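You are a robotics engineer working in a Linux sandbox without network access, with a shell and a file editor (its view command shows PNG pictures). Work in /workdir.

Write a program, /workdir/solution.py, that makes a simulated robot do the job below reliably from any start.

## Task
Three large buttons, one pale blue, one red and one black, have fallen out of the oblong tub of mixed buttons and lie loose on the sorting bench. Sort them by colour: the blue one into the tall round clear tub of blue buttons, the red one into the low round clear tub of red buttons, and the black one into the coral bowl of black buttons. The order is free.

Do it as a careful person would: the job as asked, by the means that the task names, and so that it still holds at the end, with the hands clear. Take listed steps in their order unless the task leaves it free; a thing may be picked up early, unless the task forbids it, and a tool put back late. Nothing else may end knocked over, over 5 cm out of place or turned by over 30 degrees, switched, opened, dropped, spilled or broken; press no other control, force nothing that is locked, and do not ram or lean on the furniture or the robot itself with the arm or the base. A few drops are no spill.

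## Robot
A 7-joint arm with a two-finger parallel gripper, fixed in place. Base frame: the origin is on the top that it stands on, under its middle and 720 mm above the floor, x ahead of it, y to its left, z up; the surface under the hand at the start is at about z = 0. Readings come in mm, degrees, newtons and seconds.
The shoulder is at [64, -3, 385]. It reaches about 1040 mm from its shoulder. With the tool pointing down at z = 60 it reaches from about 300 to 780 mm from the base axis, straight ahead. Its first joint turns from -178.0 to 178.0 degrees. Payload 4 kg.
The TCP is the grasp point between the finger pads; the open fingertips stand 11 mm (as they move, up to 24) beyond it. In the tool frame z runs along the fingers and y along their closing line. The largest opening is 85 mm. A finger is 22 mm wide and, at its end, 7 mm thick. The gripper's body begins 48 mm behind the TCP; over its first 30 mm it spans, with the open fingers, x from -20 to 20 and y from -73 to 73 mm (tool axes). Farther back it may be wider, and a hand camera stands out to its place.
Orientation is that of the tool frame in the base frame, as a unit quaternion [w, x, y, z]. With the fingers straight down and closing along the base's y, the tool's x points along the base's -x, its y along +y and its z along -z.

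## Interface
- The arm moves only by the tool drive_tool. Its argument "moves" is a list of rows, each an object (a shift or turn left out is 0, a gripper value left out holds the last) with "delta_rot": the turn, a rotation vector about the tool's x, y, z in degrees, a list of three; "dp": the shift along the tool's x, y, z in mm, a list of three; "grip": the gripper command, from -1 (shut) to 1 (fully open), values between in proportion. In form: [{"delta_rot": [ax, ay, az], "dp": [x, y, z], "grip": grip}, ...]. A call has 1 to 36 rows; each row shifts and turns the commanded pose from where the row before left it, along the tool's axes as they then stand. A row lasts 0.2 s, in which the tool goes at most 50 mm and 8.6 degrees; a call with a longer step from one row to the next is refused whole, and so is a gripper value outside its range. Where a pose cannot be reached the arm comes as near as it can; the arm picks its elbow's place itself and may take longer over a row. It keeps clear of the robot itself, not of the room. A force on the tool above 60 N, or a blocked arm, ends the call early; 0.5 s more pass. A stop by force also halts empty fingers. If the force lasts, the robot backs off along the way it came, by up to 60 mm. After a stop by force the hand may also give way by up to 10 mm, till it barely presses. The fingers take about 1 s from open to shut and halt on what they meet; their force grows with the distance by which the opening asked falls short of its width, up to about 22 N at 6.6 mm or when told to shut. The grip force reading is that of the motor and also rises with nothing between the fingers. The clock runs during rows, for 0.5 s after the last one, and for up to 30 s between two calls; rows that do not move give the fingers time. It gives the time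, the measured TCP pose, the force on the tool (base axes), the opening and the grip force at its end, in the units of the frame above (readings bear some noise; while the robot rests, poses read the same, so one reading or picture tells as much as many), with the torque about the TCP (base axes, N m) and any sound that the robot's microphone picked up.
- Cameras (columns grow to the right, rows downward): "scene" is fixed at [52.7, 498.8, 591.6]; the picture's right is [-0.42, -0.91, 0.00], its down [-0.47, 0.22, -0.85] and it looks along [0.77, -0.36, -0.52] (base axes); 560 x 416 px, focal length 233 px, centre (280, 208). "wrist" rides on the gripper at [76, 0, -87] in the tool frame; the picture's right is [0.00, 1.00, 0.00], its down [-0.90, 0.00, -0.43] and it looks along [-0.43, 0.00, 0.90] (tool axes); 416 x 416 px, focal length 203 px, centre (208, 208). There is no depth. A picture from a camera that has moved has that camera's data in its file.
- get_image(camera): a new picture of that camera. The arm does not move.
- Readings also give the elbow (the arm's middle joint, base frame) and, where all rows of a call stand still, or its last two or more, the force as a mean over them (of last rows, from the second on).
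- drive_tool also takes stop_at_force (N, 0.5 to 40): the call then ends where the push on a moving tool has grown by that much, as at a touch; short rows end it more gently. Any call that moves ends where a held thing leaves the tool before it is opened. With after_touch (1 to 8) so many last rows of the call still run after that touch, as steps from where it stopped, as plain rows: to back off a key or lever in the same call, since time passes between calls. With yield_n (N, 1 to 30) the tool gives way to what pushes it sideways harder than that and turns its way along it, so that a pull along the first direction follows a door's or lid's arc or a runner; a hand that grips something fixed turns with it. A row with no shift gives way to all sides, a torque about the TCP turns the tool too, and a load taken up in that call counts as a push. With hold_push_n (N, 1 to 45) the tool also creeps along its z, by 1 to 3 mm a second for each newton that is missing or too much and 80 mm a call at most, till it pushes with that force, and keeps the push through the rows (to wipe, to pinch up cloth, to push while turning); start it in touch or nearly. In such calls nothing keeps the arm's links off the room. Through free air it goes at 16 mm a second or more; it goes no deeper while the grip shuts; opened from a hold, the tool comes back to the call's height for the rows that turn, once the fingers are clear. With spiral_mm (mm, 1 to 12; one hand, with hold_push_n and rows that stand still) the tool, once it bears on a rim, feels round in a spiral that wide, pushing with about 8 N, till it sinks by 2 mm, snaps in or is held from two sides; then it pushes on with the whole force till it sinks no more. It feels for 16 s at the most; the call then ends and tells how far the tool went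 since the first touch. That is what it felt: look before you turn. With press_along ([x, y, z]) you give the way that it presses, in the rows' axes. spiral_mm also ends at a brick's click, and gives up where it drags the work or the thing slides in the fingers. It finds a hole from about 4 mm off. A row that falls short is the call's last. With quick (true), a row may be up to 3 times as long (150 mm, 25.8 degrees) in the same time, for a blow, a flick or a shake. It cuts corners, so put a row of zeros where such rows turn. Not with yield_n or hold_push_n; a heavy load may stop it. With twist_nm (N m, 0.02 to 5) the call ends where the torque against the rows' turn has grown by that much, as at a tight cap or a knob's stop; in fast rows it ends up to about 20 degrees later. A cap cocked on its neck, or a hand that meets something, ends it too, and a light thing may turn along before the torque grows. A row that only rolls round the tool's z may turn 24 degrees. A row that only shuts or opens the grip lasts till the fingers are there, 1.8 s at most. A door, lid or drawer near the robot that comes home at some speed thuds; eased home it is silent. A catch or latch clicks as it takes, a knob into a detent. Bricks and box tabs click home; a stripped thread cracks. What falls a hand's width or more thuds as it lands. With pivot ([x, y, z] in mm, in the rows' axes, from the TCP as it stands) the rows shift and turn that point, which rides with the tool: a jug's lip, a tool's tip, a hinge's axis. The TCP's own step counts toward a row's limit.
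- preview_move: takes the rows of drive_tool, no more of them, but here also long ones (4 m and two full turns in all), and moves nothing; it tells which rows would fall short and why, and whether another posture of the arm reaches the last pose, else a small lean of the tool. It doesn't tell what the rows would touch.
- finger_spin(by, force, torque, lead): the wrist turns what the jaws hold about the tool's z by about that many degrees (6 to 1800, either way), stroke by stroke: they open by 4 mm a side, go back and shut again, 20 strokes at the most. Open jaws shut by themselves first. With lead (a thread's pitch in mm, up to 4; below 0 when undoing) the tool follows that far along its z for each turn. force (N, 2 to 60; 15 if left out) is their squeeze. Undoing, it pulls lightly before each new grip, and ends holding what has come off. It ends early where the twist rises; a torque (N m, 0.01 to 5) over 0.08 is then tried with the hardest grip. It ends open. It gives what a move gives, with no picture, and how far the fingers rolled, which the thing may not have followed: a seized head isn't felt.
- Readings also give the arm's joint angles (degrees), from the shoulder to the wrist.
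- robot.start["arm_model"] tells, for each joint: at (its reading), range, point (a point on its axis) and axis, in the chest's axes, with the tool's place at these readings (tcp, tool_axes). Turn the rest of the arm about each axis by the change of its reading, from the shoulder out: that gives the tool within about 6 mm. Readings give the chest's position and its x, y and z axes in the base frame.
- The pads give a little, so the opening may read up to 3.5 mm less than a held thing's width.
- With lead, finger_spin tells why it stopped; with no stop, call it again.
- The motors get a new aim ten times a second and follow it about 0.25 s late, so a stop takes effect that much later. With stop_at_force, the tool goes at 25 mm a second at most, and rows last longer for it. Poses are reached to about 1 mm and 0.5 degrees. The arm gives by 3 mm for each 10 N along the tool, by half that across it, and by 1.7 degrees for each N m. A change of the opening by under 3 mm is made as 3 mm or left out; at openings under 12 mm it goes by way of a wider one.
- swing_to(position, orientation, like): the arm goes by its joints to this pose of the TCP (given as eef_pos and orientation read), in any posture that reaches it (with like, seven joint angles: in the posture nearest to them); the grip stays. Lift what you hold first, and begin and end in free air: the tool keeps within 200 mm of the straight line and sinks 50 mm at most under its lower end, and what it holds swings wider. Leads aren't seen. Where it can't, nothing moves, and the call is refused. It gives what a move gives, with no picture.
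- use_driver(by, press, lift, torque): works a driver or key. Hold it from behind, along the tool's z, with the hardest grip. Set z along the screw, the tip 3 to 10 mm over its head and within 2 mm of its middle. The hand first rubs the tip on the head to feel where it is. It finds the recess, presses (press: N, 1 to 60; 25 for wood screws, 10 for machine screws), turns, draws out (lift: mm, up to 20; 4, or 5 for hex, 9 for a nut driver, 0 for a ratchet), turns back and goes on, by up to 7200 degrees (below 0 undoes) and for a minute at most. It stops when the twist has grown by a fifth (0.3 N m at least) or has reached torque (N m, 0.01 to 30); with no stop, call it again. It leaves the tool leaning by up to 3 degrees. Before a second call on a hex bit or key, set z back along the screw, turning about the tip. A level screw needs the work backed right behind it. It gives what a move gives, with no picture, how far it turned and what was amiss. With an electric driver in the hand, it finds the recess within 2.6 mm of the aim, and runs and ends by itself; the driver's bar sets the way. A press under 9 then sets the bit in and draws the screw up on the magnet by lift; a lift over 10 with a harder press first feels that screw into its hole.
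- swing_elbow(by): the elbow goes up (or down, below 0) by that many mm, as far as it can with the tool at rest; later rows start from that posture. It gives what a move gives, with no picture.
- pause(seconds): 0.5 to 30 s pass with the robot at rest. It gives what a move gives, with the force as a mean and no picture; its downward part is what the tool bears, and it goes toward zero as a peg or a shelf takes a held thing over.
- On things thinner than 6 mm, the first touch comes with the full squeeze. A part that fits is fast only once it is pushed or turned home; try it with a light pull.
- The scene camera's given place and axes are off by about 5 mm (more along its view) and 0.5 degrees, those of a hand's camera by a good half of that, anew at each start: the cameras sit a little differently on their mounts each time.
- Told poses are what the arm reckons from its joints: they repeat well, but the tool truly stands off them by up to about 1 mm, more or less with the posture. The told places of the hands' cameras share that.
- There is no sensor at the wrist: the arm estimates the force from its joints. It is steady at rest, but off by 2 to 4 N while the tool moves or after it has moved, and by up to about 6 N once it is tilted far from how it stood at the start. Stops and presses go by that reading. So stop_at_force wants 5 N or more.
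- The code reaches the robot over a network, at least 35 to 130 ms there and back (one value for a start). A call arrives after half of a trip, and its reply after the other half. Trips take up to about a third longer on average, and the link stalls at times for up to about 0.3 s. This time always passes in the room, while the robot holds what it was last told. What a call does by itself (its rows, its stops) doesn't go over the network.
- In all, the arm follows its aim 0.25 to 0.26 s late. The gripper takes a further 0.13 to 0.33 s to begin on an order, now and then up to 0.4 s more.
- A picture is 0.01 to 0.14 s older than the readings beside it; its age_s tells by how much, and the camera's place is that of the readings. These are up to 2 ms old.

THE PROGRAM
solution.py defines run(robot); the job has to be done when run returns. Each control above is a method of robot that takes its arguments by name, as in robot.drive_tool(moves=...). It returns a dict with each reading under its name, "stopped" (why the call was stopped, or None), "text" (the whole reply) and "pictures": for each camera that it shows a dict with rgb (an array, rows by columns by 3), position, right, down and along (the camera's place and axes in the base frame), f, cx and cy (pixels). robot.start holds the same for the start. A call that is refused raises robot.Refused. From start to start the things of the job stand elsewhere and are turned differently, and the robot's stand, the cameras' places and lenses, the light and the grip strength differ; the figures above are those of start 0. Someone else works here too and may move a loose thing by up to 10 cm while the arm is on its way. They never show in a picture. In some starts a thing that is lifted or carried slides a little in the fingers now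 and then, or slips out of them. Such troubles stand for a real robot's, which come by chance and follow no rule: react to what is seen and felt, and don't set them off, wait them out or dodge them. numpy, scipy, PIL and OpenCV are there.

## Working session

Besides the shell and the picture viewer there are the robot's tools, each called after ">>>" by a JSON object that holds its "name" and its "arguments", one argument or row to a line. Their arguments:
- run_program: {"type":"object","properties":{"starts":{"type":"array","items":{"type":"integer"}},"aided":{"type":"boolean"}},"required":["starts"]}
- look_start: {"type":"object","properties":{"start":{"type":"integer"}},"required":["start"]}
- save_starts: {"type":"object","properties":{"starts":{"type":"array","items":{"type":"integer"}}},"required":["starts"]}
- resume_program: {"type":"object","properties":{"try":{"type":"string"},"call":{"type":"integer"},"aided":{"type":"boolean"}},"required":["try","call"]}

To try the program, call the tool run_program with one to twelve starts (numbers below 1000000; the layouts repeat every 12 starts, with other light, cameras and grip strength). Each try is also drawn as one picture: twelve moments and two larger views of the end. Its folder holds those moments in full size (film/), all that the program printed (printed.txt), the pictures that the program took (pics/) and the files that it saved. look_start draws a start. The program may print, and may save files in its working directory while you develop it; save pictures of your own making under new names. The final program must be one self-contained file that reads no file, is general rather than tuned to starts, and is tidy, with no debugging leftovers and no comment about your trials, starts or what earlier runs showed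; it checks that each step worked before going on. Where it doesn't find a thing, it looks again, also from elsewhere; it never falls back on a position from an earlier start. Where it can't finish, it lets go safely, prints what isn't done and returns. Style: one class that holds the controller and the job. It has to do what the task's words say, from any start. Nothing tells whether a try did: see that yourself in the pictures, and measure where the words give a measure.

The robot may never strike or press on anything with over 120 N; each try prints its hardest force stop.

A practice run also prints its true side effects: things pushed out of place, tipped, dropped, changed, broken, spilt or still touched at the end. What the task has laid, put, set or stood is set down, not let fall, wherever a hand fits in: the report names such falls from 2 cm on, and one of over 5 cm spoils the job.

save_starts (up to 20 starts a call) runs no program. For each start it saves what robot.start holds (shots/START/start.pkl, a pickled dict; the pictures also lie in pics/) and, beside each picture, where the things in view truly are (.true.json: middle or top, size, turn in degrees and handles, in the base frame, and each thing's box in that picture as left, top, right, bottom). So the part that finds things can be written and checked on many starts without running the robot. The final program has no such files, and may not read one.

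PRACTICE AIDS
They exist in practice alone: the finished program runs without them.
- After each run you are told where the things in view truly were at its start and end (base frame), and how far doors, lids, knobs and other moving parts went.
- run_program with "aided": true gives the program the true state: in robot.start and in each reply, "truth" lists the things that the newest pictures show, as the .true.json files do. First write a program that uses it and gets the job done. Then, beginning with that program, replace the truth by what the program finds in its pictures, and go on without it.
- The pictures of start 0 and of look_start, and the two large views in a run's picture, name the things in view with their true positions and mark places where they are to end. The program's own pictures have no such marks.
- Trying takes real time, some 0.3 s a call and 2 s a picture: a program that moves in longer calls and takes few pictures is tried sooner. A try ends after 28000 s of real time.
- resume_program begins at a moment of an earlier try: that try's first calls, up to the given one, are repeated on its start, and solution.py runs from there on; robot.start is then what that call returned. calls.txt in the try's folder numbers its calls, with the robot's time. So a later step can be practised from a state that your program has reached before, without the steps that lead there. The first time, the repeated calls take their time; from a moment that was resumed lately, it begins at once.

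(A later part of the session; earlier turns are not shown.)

View /workdir/dev/m0.png

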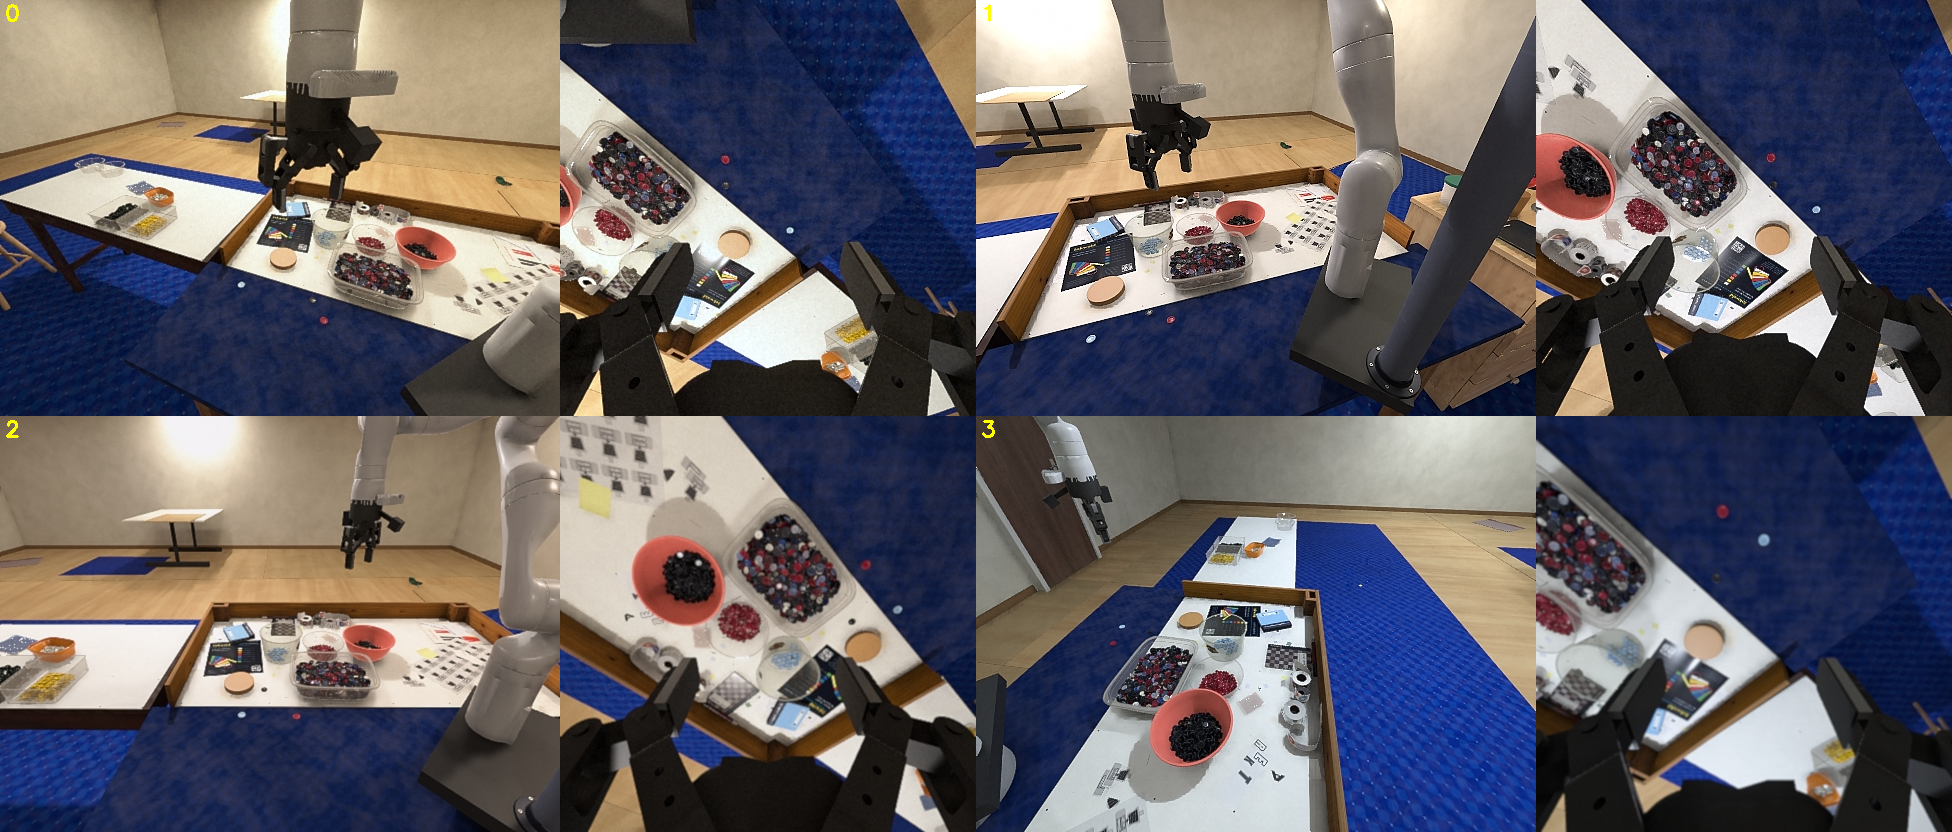

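View /workdir/dev/m4.png

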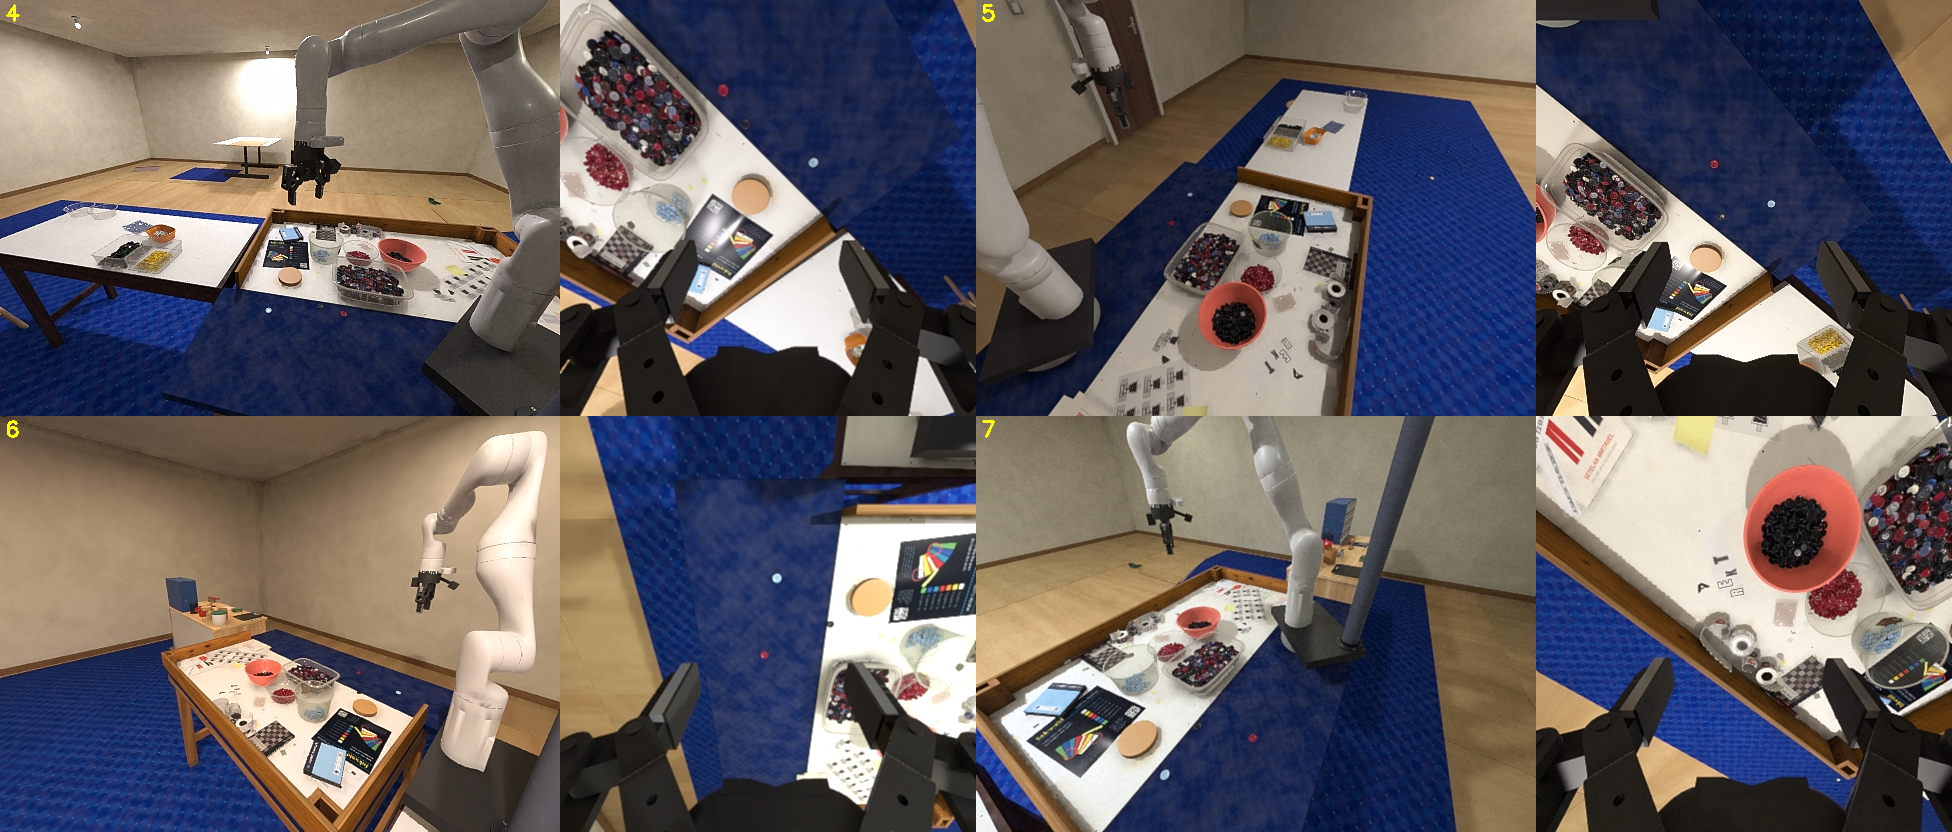

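View /workdir/dev/m8.png

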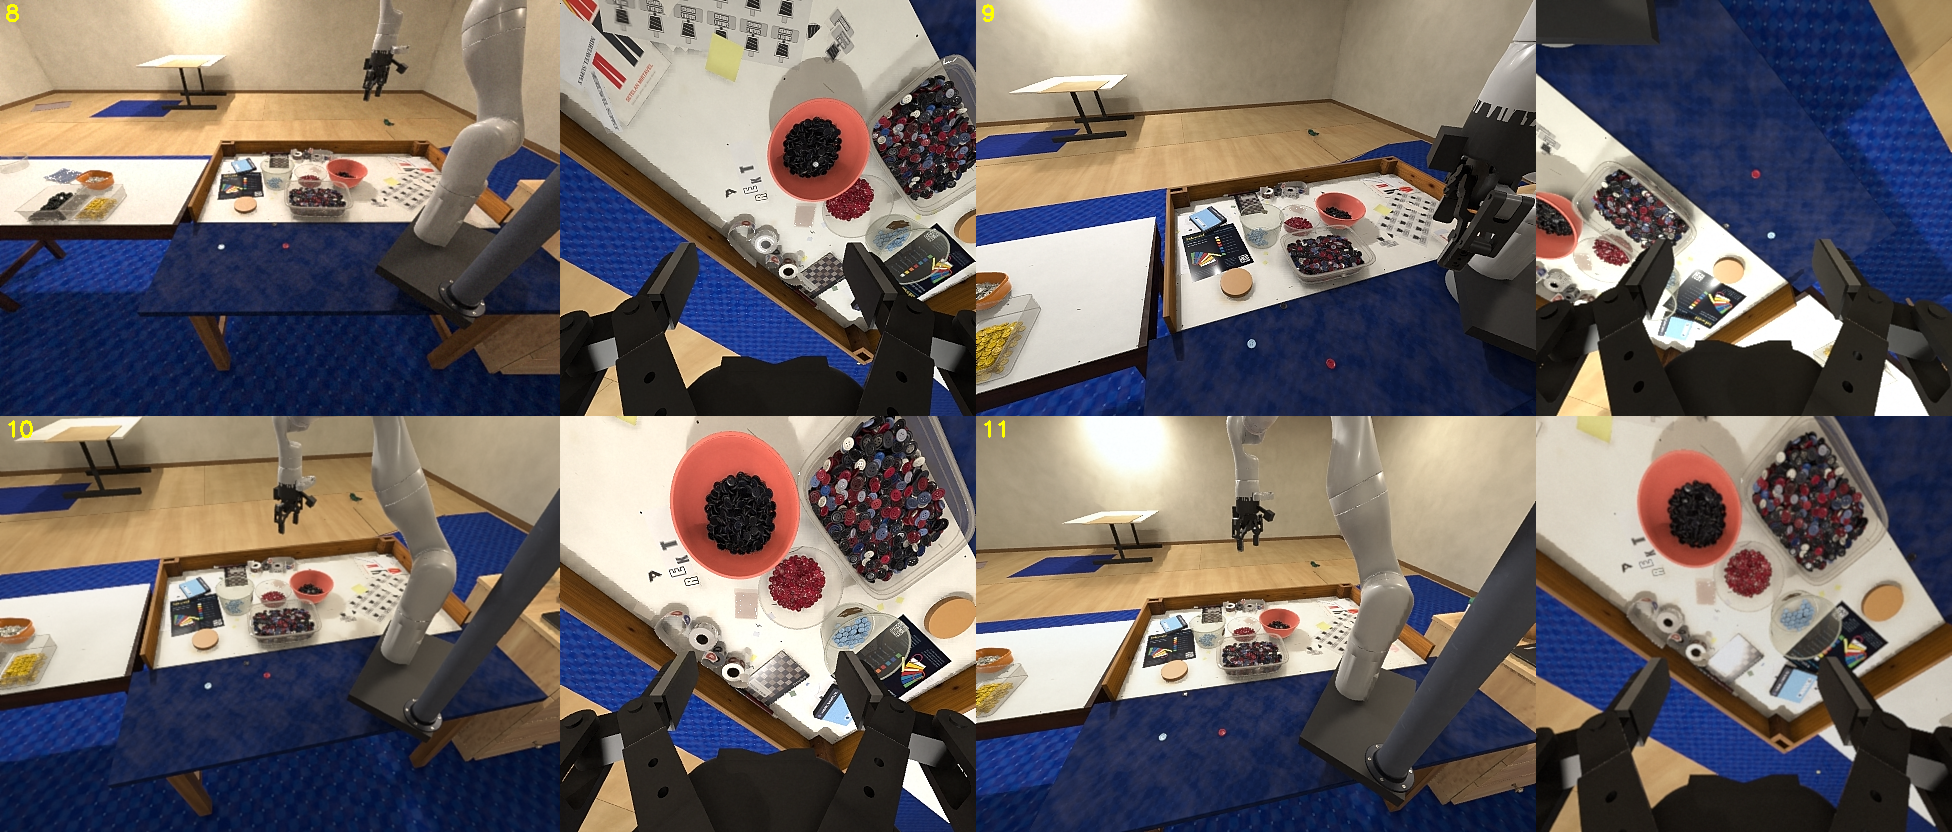

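```bash
cd /workdir; cat > dev/list.py <<'E'
import pickle, json, numpy as np, cv2,sys
for s in map(int,sys.argv[1:]):
    d=pickle.load(open(f'shots/{s}/start.pkl','rb'))
    T={}
    for c in ('scene','wrist'):
        for t in json.load(open(f'shots/{s}/pics/000_{c}.true.json'))['things']: T[t['name']]=t
    print(s,d['eef_pos'],d['joint angles'],d['pictures']['scene']['position'],d['pictures']['scene']['f'],d['pictures']['wrist']['f'])
    print('    '+'; '.join(f"{k.replace('extra large ','')} {[int(v) for v in T[k].get('centre',[0])]} {int(T[k].get('yaw',0))}" if 'size' in T[k] else str(T[k]) for k in sorted(T)))
E
python3 dev/list.py $(seq 0 19)
```

```text
0 [298.1, 335.6, 421.1] [52.6, 14.2, -2.4, 87.1, 0.6, 78.6, 124.9] [ 52.7 498.8 591.6] 233.4 203.1
    coral bowl [391, -194, 43] -135; black button [399, 228, 2] -37; blue button [537, 401, 2] -155; red button [332, 233, 2] -135; low clear tub [510, -91, 30] -135; tall clear tub [607, 28, 53] -135
1 [410.4, 159.6, 382.4] [-12.7, 18.1, -48.9, 96.2, 14.3, 72.1, 140.8] [ 51.4 497.3 591.6] 260.2 203.1
    coral bowl [462, -194, 43] -135; black button [496, 233, 2] 180; blue button [564, 348, 2] -38; red button [431, 224, 2] 173; low clear tub [581, -90, 30] -135; oblong clear tub [453, 30, 34] -137; peach lid [650, 238, 12] -135; tall clear tub [677, 28, 53] -135
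2 [436.9, -19.0, 388.0] [120.2, -43.2, 80.5, 99.4, 42.5, 89.5, 136.4] [ 52.2 647.8 593.9] 285.1 203.1
    coral bowl [462, -194, 43] -135; {'name': 'cut-out transfer', 'centre': [292.0, -165.0, 5.0], 'corners': [[306.0, -188.0, 4.0], [314.0, -179.0, 4.0], [290.0, -129.0, 4.0], [256.0, -164.0, 6.0]], 'top_z': 6.0, 'own_corners': [[290.0, -129.0, 4.0], [256.0, -164.0, 6.0], [306.0, -188.0, 4.0], [314.0, -179.0, 4.0]], 'lies_open': 1.0, 'box': [123, 51, 151, 87]}; black button [578, 198, 6] 9; blue button [547, 309, 2] 42; red button [437, 207, 2] 114; low clear tub [581, -90, 30] -135; oblong clear tub [453, 30, 34] -137; {'name': 'oblong transfer offcut', 'centre': [264.0, -161.0, 5.0], 'corners': [[256.0, -189.0, 4.0], [292.0, -151.0, 4.0], [271.0, -132.0, 4.0], [236.0, -170.0, 4.0]], 'top_z': 5.0, 'own_corners': [[271.0, -132.0, 4.0], [236.0, -170.0, 4.0], [256.0, -189.0, 4.0], [292.0, -151.0, 4.0]], 'lies_open': 1.0, 'box': [117, 38, 148, 66]}; tall clear tub [677, 28, 53] -135
3 [475.5, 332.1, 351.1] [32.6, 33.3, -10.6, 71.4, 6.0, 75.8, 137.1] [ 401.7 -497.8  591.2] 240.2 203.1
    coral bowl [462, -194, 43] -135; black button [501, 274, 2] 70; blue button [426, 372, 2] -82; red button [377, 294, 2] 14; low clear tub [581, -90, 30] -135; oblong clear tub [453, 30, 34] -137; peach lid [650, 238, 12] -135; tall clear tub [677, 28, 53] -135; {'name': 'yellow paper scrap', 'centre': [613.0, 126.0, 4.0], 'corners': [[617.0, 117.0, 4.0], [621.0, 132.0, 4.0], [609.0, 135.0, 4.0], [605.0, 120.0, 4.0]], 'top_z': 5.0, 'own_corners': [[609.0, 135.0, 4.0], [605.0, 120.0, 4.0], [617.0, 117.0, 4.0], [621.0, 132.0, 4.0]], 'lies_open': 1.0, 'box': [116, 207, 123, 213]}
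4 [464.4, 282.5, 388.3] [24.6, 27.3, -16.7, 75.2, 7.7, 78.5, 138.9] [ 52.7 648.1 592. ] 214.1 203.1
    coral bowl [391, -194, 43] -135; black button [414, 232, 2] 130; blue button [498, 386, 2] 149; red button [351, 190, 2] -146; low clear tub [510, -90, 30] -135; oblong clear tub [382, 30, 34] -137; peach lid [580, 238, 12] -135; tall clear tub [607, 28, 53] -135; {'name': 'yellow paper scrap', 'centre': [542.0, 126.0, 4.0], 'corners': [[546.0, 117.0, 4.0], [550.0, 132.0, 4.0], [538.0, 135.0, 4.0], [534.0, 120.0, 4.0]], 'top_z': 5.0, 'own_corners': [[538.0, 135.0, 4.0], [534.0, 120.0, 4.0], [546.0, 117.0, 4.0], [550.0, 132.0, 4.0]], 'lies_open': 1.0, 'box': [141, 178, 148, 184]}
5 [330.4, 351.1, 411.4] [50.6, 18.7, -2.3, 82.7, 0.8, 78.5, 127.1] [ 401.  -497.6  751. ] 257.7 203.1
    coral bowl [462, -194, 43] -135; black button [515, 290, 2] -138; blue button [476, 424, 2] 91; red button [370, 279, 2] -4; low clear tub [581, -90, 30] -135; tall clear tub [677, 28, 53] -135
6 [297.5, -350.5, 386.5] [-52.6, 16.8, 4.6, 90.1, -1.4, 73.1, -122.6] [ 52.6 647.7 586.5] 221.8 203.1
    coral bowl [811, 64, 35] 0; black button [445, -193, -2] -27; blue button [327, -333, -6] 101; red button [541, -365, -6] 29; low clear tub [654, 74, 22] 0; tall clear tub [501, 59, 45] 0
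7 [485.3, -244.8, 344.5] [-13.8, 28.4, 25.9, 82.6, -12.6, 71.7, -139.0] [399.2 647.2 591.4] 220.8 203.1
    {'name': 'black roll tail', 'centre': [704.0, -239.0, 40.0], 'corners': [[723.0, -244.0, 15.0], [726.0, -217.0, 28.0], [686.0, -223.0, 73.0], [685.0, -247.0, 34.0]], 'top_z': 73.0, 'own_corners': [[696.0, -219.0, 50.0], [729.0, -227.0, 6.0], [726.0, -217.0, 28.0], [686.0, -223.0, 73.0]], 'lies_open': 0.19, 'box': [206, 240, 221, 256]}; black sticker roll [709, -227, 17] -135; coral bowl [427, -159, 43] -135; {'name': 'cut-out letter', 'centre': [539.0, -264.0, 6.0], 'corners': [[557.0, -276.0, 7.0], [550.0, -245.0, 7.0], [521.0, -251.0, 4.0], [527.0, -282.0, 4.0]], 'top_z': 7.0, 'own_corners': [[550.0, -245.0, 7.0], [521.0, -251.0, 4.0], [527.0, -282.0, 4.0], [557.0, -276.0, 7.0]], 'lies_open': 1.0, 'box': [193, 168, 210, 184]}; black button [466, 274, 2] 101; blue button [546, 375, 2] 148; red button [327, 346, 2] -119; {'name': 'letter backing sheet', 'centre': [474.0, -293.0, 5.0], 'corners': [[540.0, -303.0, 5.0], [529.0, -254.0, 5.0], [407.0, -282.0, 4.0], [419.0, -331.0, 4.0]], 'top_z': 5.0, 'own_corners': [[529.0, -254.0, 5.0], [407.0, -282.0, 4.0], [419.0, -331.0, 4.0], [540.0, -303.0, 5.0]], 'lies_open': 1.0, 'box': [164, 108, 205, 177]}; {'name': 'lilac paper scrap', 'centre': [615.0, -105.0, 4.0], 'corners': [[625.0, -107.0, 4.0], [619.0, -96.0, 4.0], [605.0, -104.0, 4.0], [611.0, -115.0, 4.0]], 'top_z': 5.0, 'own_corners': [[619.0, -96.0, 4.0], [605.0, -104.0, 4.0], [611.0, -115.0, 4.0], [625.0, -107.0, 4.0]], 'lies_open': 1.0, 'box': [267, 204, 274, 212]}; low clear tub [545, -55, 30] -135; {'name': 'small clear bag', 'centre': [589.0, -158.0, 7.0], 'corners': [[618.0, -183.0, 8.0], [620.0, -136.0, 7.0], [555.0, -132.0, 8.0], [552.0, -180.0, 8.0]], 'top_z':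 10.0, 'box': [237, 183, 262, 211]}; {'name': 'sticker backing scrap', 'centre': [603.0, -374.0, 5.0], 'corners': [[602.0, -398.0, 4.0], [626.0, -366.0, 4.0], [604.0, -350.0, 4.0], [580.0, -382.0, 4.0]], 'top_z': 5.0, 'own_corners': [[604.0, -350.0, 4.0], [580.0, -382.0, 4.0], [602.0, -398.0, 4.0], [626.0, -366.0, 4.0]], 'lies_open': 1.0, 'box': [143, 194, 163, 212]}; tall clear tub [642, 64, 53] -135; {'name': 'torn-off sticker strip', 'centre': [652.0, -311.0, 18.0], 'corners': [[732.0, -279.0, 4.0], [732.0, -279.0, 31.0], [610.0, -284.0, 4.0], [614.0, -334.0, 31.0]], 'top_z': 31.0, 'own_corners': [[646.0, -302.0, 4.0], [732.0, -279.0, 4.0], [732.0, -279.0, 31.0], [646.0, -302.0, 31.0]], 'lies_open': 0.15, 'box': [164, 203, 196, 256]}; white sticker roll [659, -253, 17] -135; {'name': 'yellow note', 'centre': [272.0, -326.0, 6.0], 'corners': [[288.0, -362.0, 9.0], [308.0, -309.0, 7.0], [256.0, -290.0, 5.0], [236.0, -342.0, 8.0]], 'top_z': 9.0, 'own_corners': [[256.0, -290.0, 5.0], [236.0, -342.0, 8.0], [288.0, -362.0, 9.0], [308.0, -309.0, 7.0]], 'lies_open': 1.0, 'box': [137, 0, 180, 39]}
8 [464.7, -281.9, 364.1] [-19.2, 27.8, 25.6, 79.7, -12.1, 75.1, -134.7] [ 52.  648.1 591.2] 225.8 203.1
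    {'name': 'black roll tail', 'centre': [739.0, -275.0, 40.0], 'corners': [[758.0, -279.0, 15.0], [761.0, -252.0, 28.0], [721.0, -258.0, 73.0], [720.0, -282.0, 34.0]], 'top_z': 73.0, 'own_corners': [[731.0, -254.0, 50.0], [764.0, -263.0, 6.0], [761.0, -252.0, 28.0], [721.0, -258.0, 73.0]], 'lies_open': 0.19, 'box': [206, 254, 219, 268]}; black sticker roll [744, -263, 17] -135; coral bowl [462, -194, 43] -135; {'name': 'cut-out letter', 'centre': [574.0, -299.0, 6.0], 'corners': [[592.0, -312.0, 7.0], [586.0, -280.0, 7.0], [557.0, -286.0, 4.0], [563.0, -318.0, 4.0]], 'top_z': 7.0, 'own_corners': [[586.0, -280.0, 7.0], [557.0, -286.0, 4.0], [563.0, -318.0, 4.0], [592.0, -312.0, 7.0]], 'lies_open': 1.0, 'box': [194, 190, 209, 204]}; {'name': 'cut-out transfer', 'centre': [292.0, -165.0, 5.0], 'corners': [[306.0, -188.0, 4.0], [314.0, -179.0, 4.0], [290.0, -129.0, 4.0], [256.0, -164.0, 6.0]], 'top_z': 6.0, 'own_corners': [[290.0, -129.0, 4.0], [256.0, -164.0, 6.0], [306.0, -188.0, 4.0], [314.0, -179.0, 4.0]], 'lies_open': 1.0, 'box': [262, 22, 296, 64]}; {'name': 'letter backing sheet', 'centre': [509.0, -328.0, 5.0], 'corners': [[576.0, -338.0, 5.0], [564.0, -289.0, 5.0], [443.0, -318.0, 4.0], [454.0, -366.0, 4.0]], 'top_z': 5.0, 'own_corners': [[564.0, -289.0, 5.0], [443.0, -318.0, 4.0], [454.0, -366.0, 4.0], [576.0, -338.0, 5.0]], 'lies_open': 1.0, 'box': [169, 139, 205, 197]}; low clear tub [581, -90, 30] -135; {'name': 'oblong transfer offcut', 'centre': [264.0, -161.0, 5.0], 'corners': [[256.0, -189.0, 4.0], [292.0, -151.0, 4.0], [271.0, -132.0, 4.0], [236.0, -170.0, 4.0]], 'top_z': 5.0, 'own_corners': [[271.0, -132.0, 4.0], [236.0, -170.0, 4.0], [256.0, -189.0, 4.0], [292.0, -151.0, 4.0]], 'lies_open': 1.0, 'box': [264, 7, 296, 39]}; {'name': 'pointed transfer offcut',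 'centre': [266.0, -210.0, 4.0], 'corners': [[282.0, -214.0, 4.0], [262.0, -192.0, 4.0], [255.0, -208.0, 4.0], [265.0, -226.0, 4.0]], 'top_z': 4.0, 'own_corners': [[262.0, -192.0, 4.0], [262.0, -192.0, 4.0], [265.0, -226.0, 4.0], [282.0, -214.0, 4.0]], 'lies_open': 1.0, 'box': [246, 21, 262, 41]}; {'name': 'small clear bag', 'centre': [625.0, -193.0, 7.0], 'corners': [[653.0, -218.0, 8.0], [656.0, -171.0, 7.0], [590.0, -167.0, 8.0], [588.0, -215.0, 8.0]], 'top_z': 10.0, 'box': [234, 203, 257, 228]}; {'name': 'sticker backing scrap', 'centre': [639.0, -409.0, 5.0], 'corners': [[637.0, -433.0, 4.0], [661.0, -401.0, 4.0], [640.0, -385.0, 4.0], [616.0, -417.0, 4.0]], 'top_z': 5.0, 'own_corners': [[640.0, -385.0, 4.0], [616.0, -417.0, 4.0], [637.0, -433.0, 4.0], [661.0, -401.0, 4.0]], 'lies_open': 1.0, 'box': [148, 213, 167, 228]}; tall clear tub [677, 28, 53] -135; {'name': 'torn-off sticker strip', 'centre': [688.0, -347.0, 18.0], 'corners': [[767.0, -315.0, 4.0], [767.0, -315.0, 31.0], [646.0, -319.0, 4.0], [649.0, -369.0, 31.0]], 'top_z': 31.0, 'own_corners': [[681.0, -337.0, 4.0], [767.0, -315.0, 4.0], [767.0, -315.0, 31.0], [681.0, -337.0, 31.0]], 'lies_open': 0.15, 'box': [167, 220, 197, 268]}; {'name': 'transfer sheet', 'centre': [213.0, -381.0, 8.0], 'corners': [[270.0, -563.0, 7.0], [325.0, -226.0, 4.0], [155.0, -199.0, 4.0], [100.0, -535.0, 10.0]], 'top_z': 11.0, 'own_corners': [[155.0, -199.0, 4.0], [100.0, -535.0, 10.0], [270.0, -563.0, 7.0], [325.0, -226.0, 4.0]], 'lies_open': 1.0, 'box': [38, 0, 253, 71]}; white sticker roll [694, -288, 17] -135; {'name': 'yellow note', 'centre': [307.0, -361.0, 6.0], 'corners': [[323.0, -397.0, 9.0], [343.0, -345.0, 7.0], [291.0, -325.0, 5.0], [271.0, -377.0, 8.0]], 'top_z': 9.0, 'own_corners': [[291.0, -325.0, 5.0], [271.0, -377.0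, 8.0], [323.0, -397.0, 9.0], [343.0, -345.0, 7.0]], 'lies_open': 1.0, 'box': [145, 33, 184, 82]}
9 [295.4, 352.2, 393.1] [53.3, 16.8, -3.7, 88.9, 1.2, 74.3, 122.8] [401.4 647.5 591.3] 231.8 203.1
    coral bowl [462, -123, 43] -135; black button [502, 305, 2] -78; blue button [531, 431, 2] -151; red button [356, 383, 2] -79; low clear tub [581, -20, 30] -135; tall clear tub [677, 99, 53] -135
10 [550.3, -149.7, 314.6] [9.0, 36.6, 45.5, 81.6, -26.4, 72.7, -141.4] [ 51.4 648.  750.9] 276.2 203.1
    {'name': 'black roll tail', 'centre': [739.0, -275.0, 40.0], 'corners': [[758.0, -279.0, 15.0], [761.0, -252.0, 28.0], [721.0, -258.0, 73.0], [720.0, -282.0, 34.0]], 'top_z': 73.0, 'own_corners': [[731.0, -254.0, 50.0], [764.0, -263.0, 6.0], [761.0, -252.0, 28.0], [721.0, -258.0, 73.0]], 'lies_open': 0.19, 'box': [141, 235, 162, 252]}; black sticker roll [744, -263, 17] -135; {'name': 'brown roll tail', 'centre': [796.0, -214.0, 40.0], 'corners': [[808.0, -234.0, 20.0], [795.0, -192.0, 34.0], [770.0, -202.0, 73.0], [790.0, -253.0, 29.0]], 'top_z': 73.0, 'own_corners': [[799.0, -248.0, 6.0], [771.0, -212.0, 50.0], [770.0, -202.0, 73.0], [790.0, -253.0, 29.0]], 'lies_open': 0.2, 'box': [163, 257, 189, 272]}; brown sticker roll [781, -228, 18] -115; coral bowl [462, -194, 43] -135; {'name': 'cut-out letter', 'centre': [574.0, -299.0, 6.0], 'corners': [[592.0, -312.0, 7.0], [586.0, -280.0, 7.0], [557.0, -286.0, 4.0], [563.0, -318.0, 4.0]], 'top_z': 7.0, 'own_corners': [[586.0, -280.0, 7.0], [557.0, -286.0, 4.0], [563.0, -318.0, 4.0], [592.0, -312.0, 7.0]], 'lies_open': 1.0, 'box': [122, 156, 142, 174]}; blue button [509, 371, 2] -37; {'name': 'letter backing sheet', 'centre': [509.0, -328.0, 5.0], 'corners': [[576.0, -338.0, 5.0], [564.0, -289.0, 5.0], [443.0, -318.0, 4.0], [454.0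, -366.0, 4.0]], 'top_z': 5.0, 'own_corners': [[564.0, -289.0, 5.0], [443.0, -318.0, 4.0], [454.0, -366.0, 4.0], [576.0, -338.0, 5.0]], 'lies_open': 1.0, 'box': [82, 88, 135, 166]}; {'name': 'lilac paper scrap', 'centre': [650.0, -141.0, 4.0], 'corners': [[660.0, -142.0, 4.0], [654.0, -132.0, 4.0], [640.0, -140.0, 4.0], [646.0, -150.0, 4.0]], 'top_z': 5.0, 'own_corners': [[654.0, -132.0, 4.0], [640.0, -140.0, 4.0], [646.0, -150.0, 4.0], [660.0, -142.0, 4.0]], 'lies_open': 1.0, 'box': [207, 196, 215, 204]}; low clear tub [581, -90, 30] -135; oblong clear tub [453, 30, 34] -137; {'name': 'pale grey paper scrap', 'centre': [694.0, -173.0, 4.0], 'corners': [[698.0, -182.0, 4.0], [701.0, -168.0, 4.0], [690.0, -165.0, 4.0], [686.0, -179.0, 4.0]], 'top_z': 4.0, 'own_corners': [[690.0, -165.0, 4.0], [686.0, -179.0, 4.0], [698.0, -182.0, 4.0], [701.0, -168.0, 4.0]], 'lies_open': 1.0, 'box': [193, 215, 200, 221]}; {'name': 'small clear bag', 'centre': [625.0, -193.0, 7.0], 'corners': [[653.0, -218.0, 8.0], [656.0, -171.0, 7.0], [590.0, -167.0, 8.0], [588.0, -215.0, 8.0]], 'top_z': 10.0, 'box': [174, 172, 199, 203]}; tall clear tub [677, 28, 53] -135; {'name': 'torn-off sticker strip', 'centre': [688.0, -347.0, 18.0], 'corners': [[767.0, -315.0, 4.0], [767.0, -315.0, 31.0], [646.0, -319.0, 4.0], [649.0, -369.0, 31.0]], 'top_z': 31.0, 'own_corners': [[681.0, -337.0, 4.0], [767.0, -315.0, 4.0], [767.0, -315.0, 31.0], [681.0, -337.0, 31.0]], 'lies_open': 0.15, 'box': [95, 195, 138, 246]}; white sticker roll [694, -288, 17] -135
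11 [519.4, -135.8, 401.9] [13.3, 28.5, 49.6, 78.2, -21.5, 82.9, -144.6] [ 51.7 497.6 591.5] 215.5 203.1
    {'name': 'black roll tail', 'centre': [704.0, -310.0, 40.0], 'corners': [[722.0, -315.0, 15.0], [726.0, -288.0, 28.0], [686.0, -293.0, 73.0], [685.0, -318.0, 34.0]], 'top_z': 73.0, 'own_corners': [[696.0, -290.0, 50.0], [729.0, -298.0, 6.0], [726.0, -288.0, 28.0], [686.0, -293.0, 73.0]], 'lies_open': 0.19, 'box': [131, 217, 149, 232]}; {'name': 'brown roll tail', 'centre': [760.0, -250.0, 40.0], 'corners': [[773.0, -270.0, 20.0], [760.0, -227.0, 34.0], [734.0, -238.0, 73.0], [754.0, -289.0, 29.0]], 'top_z': 73.0, 'own_corners': [[763.0, -284.0, 6.0], [736.0, -248.0, 50.0], [734.0, -238.0, 73.0], [754.0, -289.0, 29.0]], 'lies_open': 0.2, 'box': [151, 237, 174, 250]}; coral bowl [427, -229, 43] -135; {'name': 'cut-out letter', 'centre': [539.0, -334.0, 6.0], 'corners': [[557.0, -347.0, 7.0], [550.0, -316.0, 7.0], [521.0, -322.0, 4.0], [527.0, -353.0, 4.0]], 'top_z': 7.0, 'own_corners': [[550.0, -316.0, 7.0], [521.0, -322.0, 4.0], [527.0, -353.0, 4.0], [557.0, -347.0, 7.0]], 'lies_open': 1.0, 'box': [114, 148, 131, 164]}; black button [508, 245, 2] -46; blue button [445, 377, 2] -118; red button [319, 274, 2] -159; low clear tub [545, -126, 30] -135; oblong clear tub [417, -6, 34] -137; {'name': 'small clear bag', 'centre': [589.0, -229.0, 7.0], 'corners': [[618.0, -254.0, 8.0], [620.0, -207.0, 7.0], [555.0, -203.0, 8.0], [552.0, -251.0, 8.0]], 'top_z': 10.0, 'box': [159, 162, 180, 189]}; tall clear tub [642, -7, 53] -135
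12 [501.7, -208.9, 355.9] [-3.8, 28.9, 35.0, 81.9, -16.7, 74.4, -140.1] [ 51.9 497.9 591.3] 224.2 203.1
    {'name': 'black roll tail', 'centre': [668.0, -275.0, 40.0], 'corners': [[687.0, -279.0, 15.0], [691.0, -252.0, 28.0], [651.0, -258.0, 73.0], [650.0, -282.0, 34.0]], 'top_z': 73.0, 'own_corners': [[661.0, -254.0, 50.0], [693.0, -263.0, 6.0], [691.0, -252.0, 28.0], [651.0, -258.0, 73.0]], 'lies_open': 0.19, 'box': [172, 218, 189, 236]}; black sticker roll [674, -263, 17] -135; {'name': 'brown roll tail', 'centre': [725.0, -214.0, 40.0], 'corners': [[737.0, -234.0, 20.0], [724.0, -192.0, 34.0], [699.0, -202.0, 73.0], [719.0, -253.0, 29.0]], 'top_z': 73.0, 'own_corners': [[728.0, -248.0, 6.0], [701.0, -212.0, 50.0], [699.0, -202.0, 73.0], [719.0, -253.0, 29.0]], 'lies_open': 0.2, 'box': [190, 240, 216, 255]}; brown sticker roll [710, -228, 18] -115; coral bowl [391, -194, 43] -135; {'name': 'cut-out letter', 'centre': [504.0, -299.0, 6.0], 'corners': [[521.0, -312.0, 7.0], [515.0, -280.0, 7.0], [486.0, -286.0, 4.0], [492.0, -318.0, 4.0]], 'top_z': 7.0, 'own_corners': [[515.0, -280.0, 7.0], [486.0, -286.0, 4.0], [492.0, -318.0, 4.0], [521.0, -312.0, 7.0]], 'lies_open': 1.0, 'box': [157, 143, 174, 160]}; blue button [537, 401, 2] -155; red button [332, 233, 2] -135; {'name': 'letter backing sheet', 'centre': [439.0, -328.0, 5.0], 'corners': [[505.0, -338.0, 5.0], [494.0, -289.0, 5.0], [372.0, -318.0, 4.0], [383.0, -366.0, 4.0]], 'top_z': 5.0, 'own_corners': [[494.0, -289.0, 5.0], [372.0, -318.0, 4.0], [383.0, -366.0, 4.0], [505.0, -338.0, 5.0]], 'lies_open': 1.0, 'box': [124, 79, 168, 152]}; {'name': 'lilac paper scrap', 'centre': [580.0, -141.0, 4.0], 'corners': [[590.0, -142.0, 4.0], [584.0, -132.0, 4.0], [570.0, -140.0, 4.0], [576.0, -150.0, 4.0]], 'top_z': 5.0, 'own_corners':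 [[584.0, -132.0, 4.0], [570.0, -140.0, 4.0], [576.0, -150.0, 4.0], [590.0, -142.0, 4.0]], 'lies_open': 1.0, 'box': [234, 182, 241, 190]}; low clear tub [510, -90, 30] -135; {'name': 'pale grey paper scrap', 'centre': [623.0, -173.0, 4.0], 'corners': [[627.0, -182.0, 4.0], [631.0, -168.0, 4.0], [619.0, -165.0, 4.0], [615.0, -179.0, 4.0]], 'top_z': 4.0, 'own_corners': [[619.0, -165.0, 4.0], [615.0, -179.0, 4.0], [627.0, -182.0, 4.0], [631.0, -168.0, 4.0]], 'lies_open': 1.0, 'box': [219, 200, 226, 206]}; {'name': 'small clear bag', 'centre': [554.0, -193.0, 7.0], 'corners': [[583.0, -218.0, 8.0], [585.0, -171.0, 7.0], [519.0, -167.0, 8.0], [517.0, -215.0, 8.0]], 'top_z': 10.0, 'box': [204, 159, 227, 189]}; tall clear tub [607, 28, 53] -135; {'name': 'torn-off sticker strip', 'centre': [617.0, -347.0, 18.0], 'corners': [[696.0, -315.0, 4.0], [696.0, -315.0, 31.0], [575.0, -319.0, 4.0], [579.0, -369.0, 31.0]], 'top_z': 31.0, 'own_corners': [[611.0, -337.0, 4.0], [696.0, -315.0, 4.0], [696.0, -315.0, 31.0], [611.0, -337.0, 31.0]], 'lies_open': 0.15, 'box': [129, 180, 166, 235]}; white sticker roll [624, -288, 17] -135
13 [283.7, 337.7, 370.0] [52.1, 15.5, -5.4, 95.3, 1.6, 69.3, 122.0] [400.1 497.6 590.8] 271.1 203.1
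    coral bowl [462, -194, 43] -135; black button [496, 233, 2] 180; blue button [564, 348, 2] -38; red button [431, 223, 2] 173; low clear tub [581, -91, 30] -135; tall clear tub [677, 28, 53] -135
14 [457.1, -50.7, 407.1] [119.8, -45.4, 80.1, 92.8, 44.8, 94.9, 141.2] [222.5 648.1 753.8] 230.7 203.1
    coral bowl [462, -194, 43] -135; black button [578, 198, 6] 9; blue button [547, 309, 2] 42; red button [437, 207, 2] 114; low clear tub [581, -90, 30] -135; oblong clear tub [453, 30, 34] -137; tall clear tub [677, 28, 53] -135
15 [428.6, -166.5, 415.0] [13.8, 16.9, 51.6, 90.6, -13.5, 79.0, -140.8] [ 52.5 648.3 591.7] 216.4 203.1
    coral bowl [462, -194, 43] -135; {'name': 'cut-out transfer', 'centre': [292.0, -165.0, 5.0], 'corners': [[306.0, -188.0, 4.0], [314.0, -179.0, 4.0], [290.0, -129.0, 4.0], [256.0, -164.0, 6.0]], 'top_z': 6.0, 'own_corners': [[290.0, -129.0, 4.0], [256.0, -164.0, 6.0], [306.0, -188.0, 4.0], [314.0, -179.0, 4.0]], 'lies_open': 1.0, 'box': [199, 59, 227, 92]}; black button [501, 274, 2] 70; red button [377, 294, 2] 14; {'name': 'letter backing sheet', 'centre': [509.0, -328.0, 5.0], 'corners': [[576.0, -338.0, 5.0], [564.0, -289.0, 5.0], [443.0, -318.0, 4.0], [454.0, -366.0, 4.0]], 'top_z': 5.0, 'own_corners': [[564.0, -289.0, 5.0], [443.0, -318.0, 4.0], [454.0, -366.0, 4.0], [576.0, -338.0, 5.0]], 'lies_open': 1.0, 'box': [127, 154, 162, 204]}; low clear tub [581, -90, 30] -135; oblong clear tub [453, 30, 34] -137; {'name': 'oblong transfer offcut', 'centre': [264.0, -161.0, 5.0], 'corners': [[256.0, -189.0, 4.0], [292.0, -151.0, 4.0], [271.0, -132.0, 4.0], [236.0, -170.0, 4.0]], 'top_z': 5.0, 'own_corners': [[271.0, -132.0, 4.0], [236.0, -170.0, 4.0], [256.0, -189.0, 4.0], [292.0, -151.0, 4.0]], 'lies_open': 1.0, 'box': [198, 47, 225, 72]};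 {'name': 'pointed transfer offcut', 'centre': [266.0, -210.0, 4.0], 'corners': [[282.0, -214.0, 4.0], [262.0, -192.0, 4.0], [255.0, -208.0, 4.0], [265.0, -226.0, 4.0]], 'top_z': 4.0, 'own_corners': [[262.0, -192.0, 4.0], [262.0, -192.0, 4.0], [265.0, -226.0, 4.0], [282.0, -214.0, 4.0]], 'lies_open': 1.0, 'box': [184, 59, 196, 73]}; tall clear tub [677, 28, 53] -135
16 [408.4, 284.7, 422.2] [32.8, 19.8, -9.2, 79.5, 3.2, 80.9, 138.1] [ 51.8 648.1 751.1] 245.0 203.1
    coral bowl [391, -194, 43] -135; black button [414, 232, 2] 130; blue button [498, 386, 2] 149; red button [351, 190, 2] -146; low clear tub [510, -91, 30] -135; peach lid [580, 238, 12] -135; tall clear tub [607, 28, 53] -135
17 [448.0, 103.9, 375.0] [-9.8, 17.6, -32.7, 94.5, 10.0, 70.8, 155.0] [ 399.9 -647.   591.5] 284.1 203.1
    coral bowl [462, -194, 43] -135; black button [515, 290, 2] -138; blue button [476, 424, 2] 91; red button [370, 279, 2] -4; low clear tub [581, -91, 30] -135; oblong clear tub [453, 30, 34] -137; peach lid [651, 238, 12] -135; tall clear tub [677, 28, 53] -135
18 [342.4, -306.8, 380.4] [-45.7, 16.3, 2.4, 92.0, -0.7, 71.7, -131.8] [ 51.1 647.1 745.7] 284.8 203.1
    coral bowl [811, 64, 35] 0; black button [445, -193, -2] -27; blue button [327, -333, -6] 101; red button [541, -365, -6] 29; low clear tub [654, 74, 22] 0; peach lid [372, -108, 4] 0; tall clear tub [501, 59, 45] 0
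19 [286.6, 337.7, 340.0] [51.6, 17.4, -5.6, 98.6, 1.9, 64.1, 122.2] [399.1 647.7 590.9] 260.8 203.1
    coral bowl [427, -159, 43] -135; black button [466, 274, 2] 101; blue button [546, 375, 2] 148; red button [327, 346, 2] -119; low clear tub [545, -55, 30] -135; oblong clear tub [417, 65, 34] -137; tall clear tub [642, 64, 53] -135
```

```bash
cd /workdir; cat > dev/base.py <<'E'
import numpy as np, pickle, time
from scipy.spatial.transform import Rotation as Rot
def rot_of(q): return Rot.from_quat([q[1],q[2],q[3],q[0]]).as_matrix()
def down(yaw):
    return Rot.from_euler('z',yaw,degrees=True).as_matrix()@np.diag([-1.,1,-1])
class B:
    def __init__(s,robot):
        s.r=robot; s.last=robot.start; s.T={}; s.note(robot.start); s.log=[]
    def note(s,r):
        s.last=r
        tr=r.get('truth')
        if tr:
            if isinstance(tr,dict): tr=tr.get('things',sum([v if isinstance(v,list) else v.get('things',[]) for v in tr.values() if isinstance(v,(list,dict))],[]))
            for t in tr: s.T[t['name']]=t
        return r
    @property
    def p(s): return np.array(s.last['eef_pos'],float)
    @property
    def R(s): return rot_of(s.last['orientation'])
    def rows(s,p,R=None,step=40,grip=None):
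        R0=s.R; R=R0 if R is None else R
        rv=Rot.from_matrix(R0.T@R).as_rotvec(degrees=True); d=np.array(p,float)-s.p
        n=max(1,int(np.ceil(max(np.linalg.norm(d)/step,np.linalg.norm(rv)/8))))
        out=[]
        for i in range(n):
            Ri=R0@Rot.from_rotvec(rv*i/n,degrees=True).as_matrix()
            row={'dp':(Ri.T@d/n).tolist(),'delta_rot':(rv/n).tolist()}
            if grip is not None: row['grip']=grip
            out.append(row)
        return out
    def go(s,p,R=None,step=40,grip=None,**k):
        t=time.time()
        r=s.note(s.r.drive_tool(moves=s.rows(p,R,step,grip),**k))
        print('go',np.round(p,1),'->',r['eef_pos'],r['opening'],r['wrist_force'],r['stopped'],list(r.get('pictures',{})),round(time.time()-t,2))
        return r
    def pic(s,c='wrist'):
        r=s.r.get_image(camera=c)
        s.log.append((c,dict(r['pictures'][c]),r.get('truth'),r.get('eef_pos'),r.get('orientation')))
        return r
E
cat dev/base.py > solution.py; cat >> solution.py <<'E'
def run(robot):
    b=B(robot)
    print(str(robot.start['truth'])[:300])
    r=b.pic(); print(r['text']); print(r.keys())
    T=b.T
    for n in ['extra large black button','extra large red button','extra large blue button']:
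        c=np.array(T[n]['centre'])
        r=b.go([c[0]+30,c[1],200],down(0)); b.pic()
        r=b.go([c[0],c[1],70],down(0),grip=-0.25); b.pic()
        b.go([c[0],c[1],200])
    print(r['text'])
    for n in ['tall clear tub','low clear tub','coral bowl']:
        c=np.array(T[n]['centre'])
        b.go([c[0]+30,c[1],260],down(0)); b.pic()
        b.go([c[0]+30,c[1],160],down(0)); b.pic()
    b.pic('scene')
    print(robot.preview_move(moves=[{'dp':[-500,0,0]}]))
    pickle.dump(b.log,open('log.pkl','wb'))
E
```

```text
(no output)
```

>>> {"name": "run_program", "arguments": {
  "starts": [0],
  "aided": true
}}

```text
start 0: the program ran to its end; ended at 30 s after 30 calls; force stops 0; side effects: none; picture: runs/002_start0/film.png
truly, at the start (base frame, mm): extra large blue button middle [537.0, 401.0, 2.0], turned -155.0 degrees; tall clear tub middle [607.0, 28.0, 53.0], turned -135.0 degrees; extra large red button middle [332.0, 233.0, 2.0], turned -135.0 degrees; low clear tub middle [510.0, -91.0, 30.0], turned -135.0 degrees; extra large black button middle [399.0, 228.0, 2.0], turned -37.0 degrees; coral bowl middle [391.0, -194.0, 43.0], turned -135.0 degrees
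truly, at the end (base frame, mm): extra large blue button middle [537.0, 401.0, 2.0], turned -155.0 degrees; tall clear tub middle [607.0, 28.0, 53.0], turned -135.0 degrees; extra large red button middle [332.0, 233.0, 2.0], turned -135.0 degrees; low clear tub middle [510.0, -91.0, 30.0], turned -135.0 degrees; extra large black button middle [399.0, 228.0, 2.0], turned -37.0 degrees; coral bowl middle [391.0, -194.0, 43.0], turned -135.0 degrees; small clear bag middle [554.0, -193.0, 7.0]; cut-out letter middle [504.0, -299.0, 6.0], its own corners [[515.0, -280.0, 7.0], [486.0, -286.0, 4.0], [492.0, -318.0, 4.0], [521.0, -312.0, 7.0]], 100% lying open; letter backing sheet middle [438.0, -328.0, 5.0], its own corners [[494.0, -290.0, 5.0], [372.0, -318.0, 4.0], [383.0, -366.0, 4.0], [505.0, -338.0, 5.0]], 100% lying open; pale grey paper scrap middle [623.0, -174.0, 4.0], its own corners [[619.0, -165.0, 4.0], [615.0, -179.0, 4.0], [627.0, -182.0, 4.0], [631.0, -168.0, 4.0]], 100% lying open; cut-out transfer middle [221.0, -166.0, 5.0], its own corners [[220.0, -129.0, 4.0], [185.0, -164.0, 6.0], [235.0, -188.0, 4.0], [244.0, -179.0, 4.0]], 100% lying open; oblong clear tub middle [382.0, 30.0, 34.0], turned -137.0 degrees; white sticker roll middle [624.0, -288.0, 17.0], turned -135.0 degrees; pointed transfer offcut middle [195.0, -210.0, 4.0], its own corners [[191.0, -192.0, 4.0], [191.0, -192.0, 4.0], [194.0, -226.0, 4.0], [211.0, -214.0, 4.0]], 100% lying open; oblong transfer offcut middle [193.0, -161.0, 5.0], its own corners [[201.0, -132.0, 4.0], [165.0, -170.0, 4.0], [186.0, -190.0, 4.0], [221.0, -152.0, 4.0]], 100% lying open; torn-off sticker strip middle [617.0, -347.0, 18.0], its own corners [[611.0, -337.0, 4.0], [696.0, -315.0, 4.0], [696.0, -315.0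, 31.0], [611.0, -337.0, 31.0]], 15% lying open
truly, parts that move: spiral notebook cover turns from 0 (shut) to 178 (open) degrees: -0 at the start, -0 to -0 on the way, -0 at the end
519.0, -167.0, 8.0], [517.0, -215.0, 8.0]], 'top_z': 10.0}, {'name': 'cut-out letter', 'centre': [504.0, -299.0, 6.0], 'corners': [[521.0, -312.0, 7.0], [515.0, -280.0, 7.0], [486.0, -286.0, 4.0], [492.0, -318.0, 4.0]], 'top_z': 7.0, 'own_corners': [[515.0, -280.0, 7.0], [486.0, -286.0, 4.0], [492.0, -318.0, 4.0], [521.0, -312.0, 7.0]], 'lies_open': 1.0}, {'name': 'letter backing sheet', 'centre': [438.0, -328.0, 5.0], 'corners': [[505.0, -338.0, 5.0], [494.0, -290.0, 5.0], [372.0, -318.0, 4.0], [383.0, -366.0, 4.0]], 'top_z': 5.0, 'own_corners': [[494.0, -290.0, 5.0], [372.0, -318.0, 4.0], [383.0, -366.0, 4.0], [505.0, -338.0, 5.0]], 'lies_open': 1.0}, {'name': 'pale grey paper scrap', 'centre': [623.0, -174.0, 4.0], 'corners': [[627.0, -182.0, 4.0], [631.0, -168.0, 4.0], [619.0, -165.0, 4.0], [615.0, -179.0, 4.0]], 'top_z': 4.0, 'own_corners': [[619.0, -165.0, 4.0], [615.0, -179.0, 4.0], [627.0, -182.0, 4.0], [631.0, -168.0, 4.0]], 'lies_open': 1.0}, {'name': 'cut-out transfer', 'centre': [221.0, -166.0, 5.0], 'corners': [[235.0, -188.0, 4.0], [244.0, -179.0, 4.0], [220.0, -129.0, 4.0], [185.0, -164.0, 6.0]], 'top_z': 6.0, 'own_corners': [[220.0, -129.0, 4.0], [185.0, -164.0, 6.0], [235.0, -188.0, 4.0], [244.0, -179.0, 4.0]], 'lies_open': 1.0}, {'name': 'oblong clear tub', 'centre': [382.0, 30.0, 34.0], 'size': [261.0, 187.0, 61.0], 'yaw': -137.0, 'tilt': 0, 'foot_top_z': [4.0, 65.0]}, {'name': 'white sticker roll', 'centre': [624.0, -288.0, 17.0], 'size': [60.0, 60.0, 25.0], 'yaw': -135.0, 'tilt': 0, 'foot_top_z': [4.0, 29.0]}, {'name': 'pointed transfer offcut', 'centre': [195.0, -210.0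, 4.0], 'corners': [[211.0, -214.0, 4.0], [191.0, -192.0, 4.0], [184.0, -208.0, 4.0], [194.0, -226.0, 4.0]], 'top_z': 4.0, 'own_corners': [[191.0, -192.0, 4.0], [191.0, -192.0, 4.0], [194.0, -226.0, 4.0], [211.0, -214.0, 4.0]], 'lies_open': 1.0}, {'name': 'oblong transfer offcut', 'centre': [193.0, -161.0, 5.0], 'corners': [[186.0, -190.0, 4.0], [221.0, -152.0, 4.0], [201.0, -132.0, 4.0], [165.0, -170.0, 4.0]], 'top_z': 5.0, 'own_corners': [[201.0, -132.0, 4.0], [165.0, -170.0, 4.0], [186.0, -190.0, 4.0], [221.0, -152.0, 4.0]], 'lies_open': 1.0}, {'name': 'torn-off sticker strip', 'centre': [617.0, -347.0, 18.0], 'corners': [[696.0, -315.0, 4.0], [696.0, -315.0, 31.0], [575.0, -319.0, 4.0], [579.0, -369.0, 31.0]], 'top_z': 31.0, 'own_corners': [[611.0, -337.0, 4.0], [696.0, -315.0, 4.0], [696.0, -315.0, 31.0], [611.0, -337.0, 31.0]], 'lies_open': 0.15}], 'pictures': {}}
```

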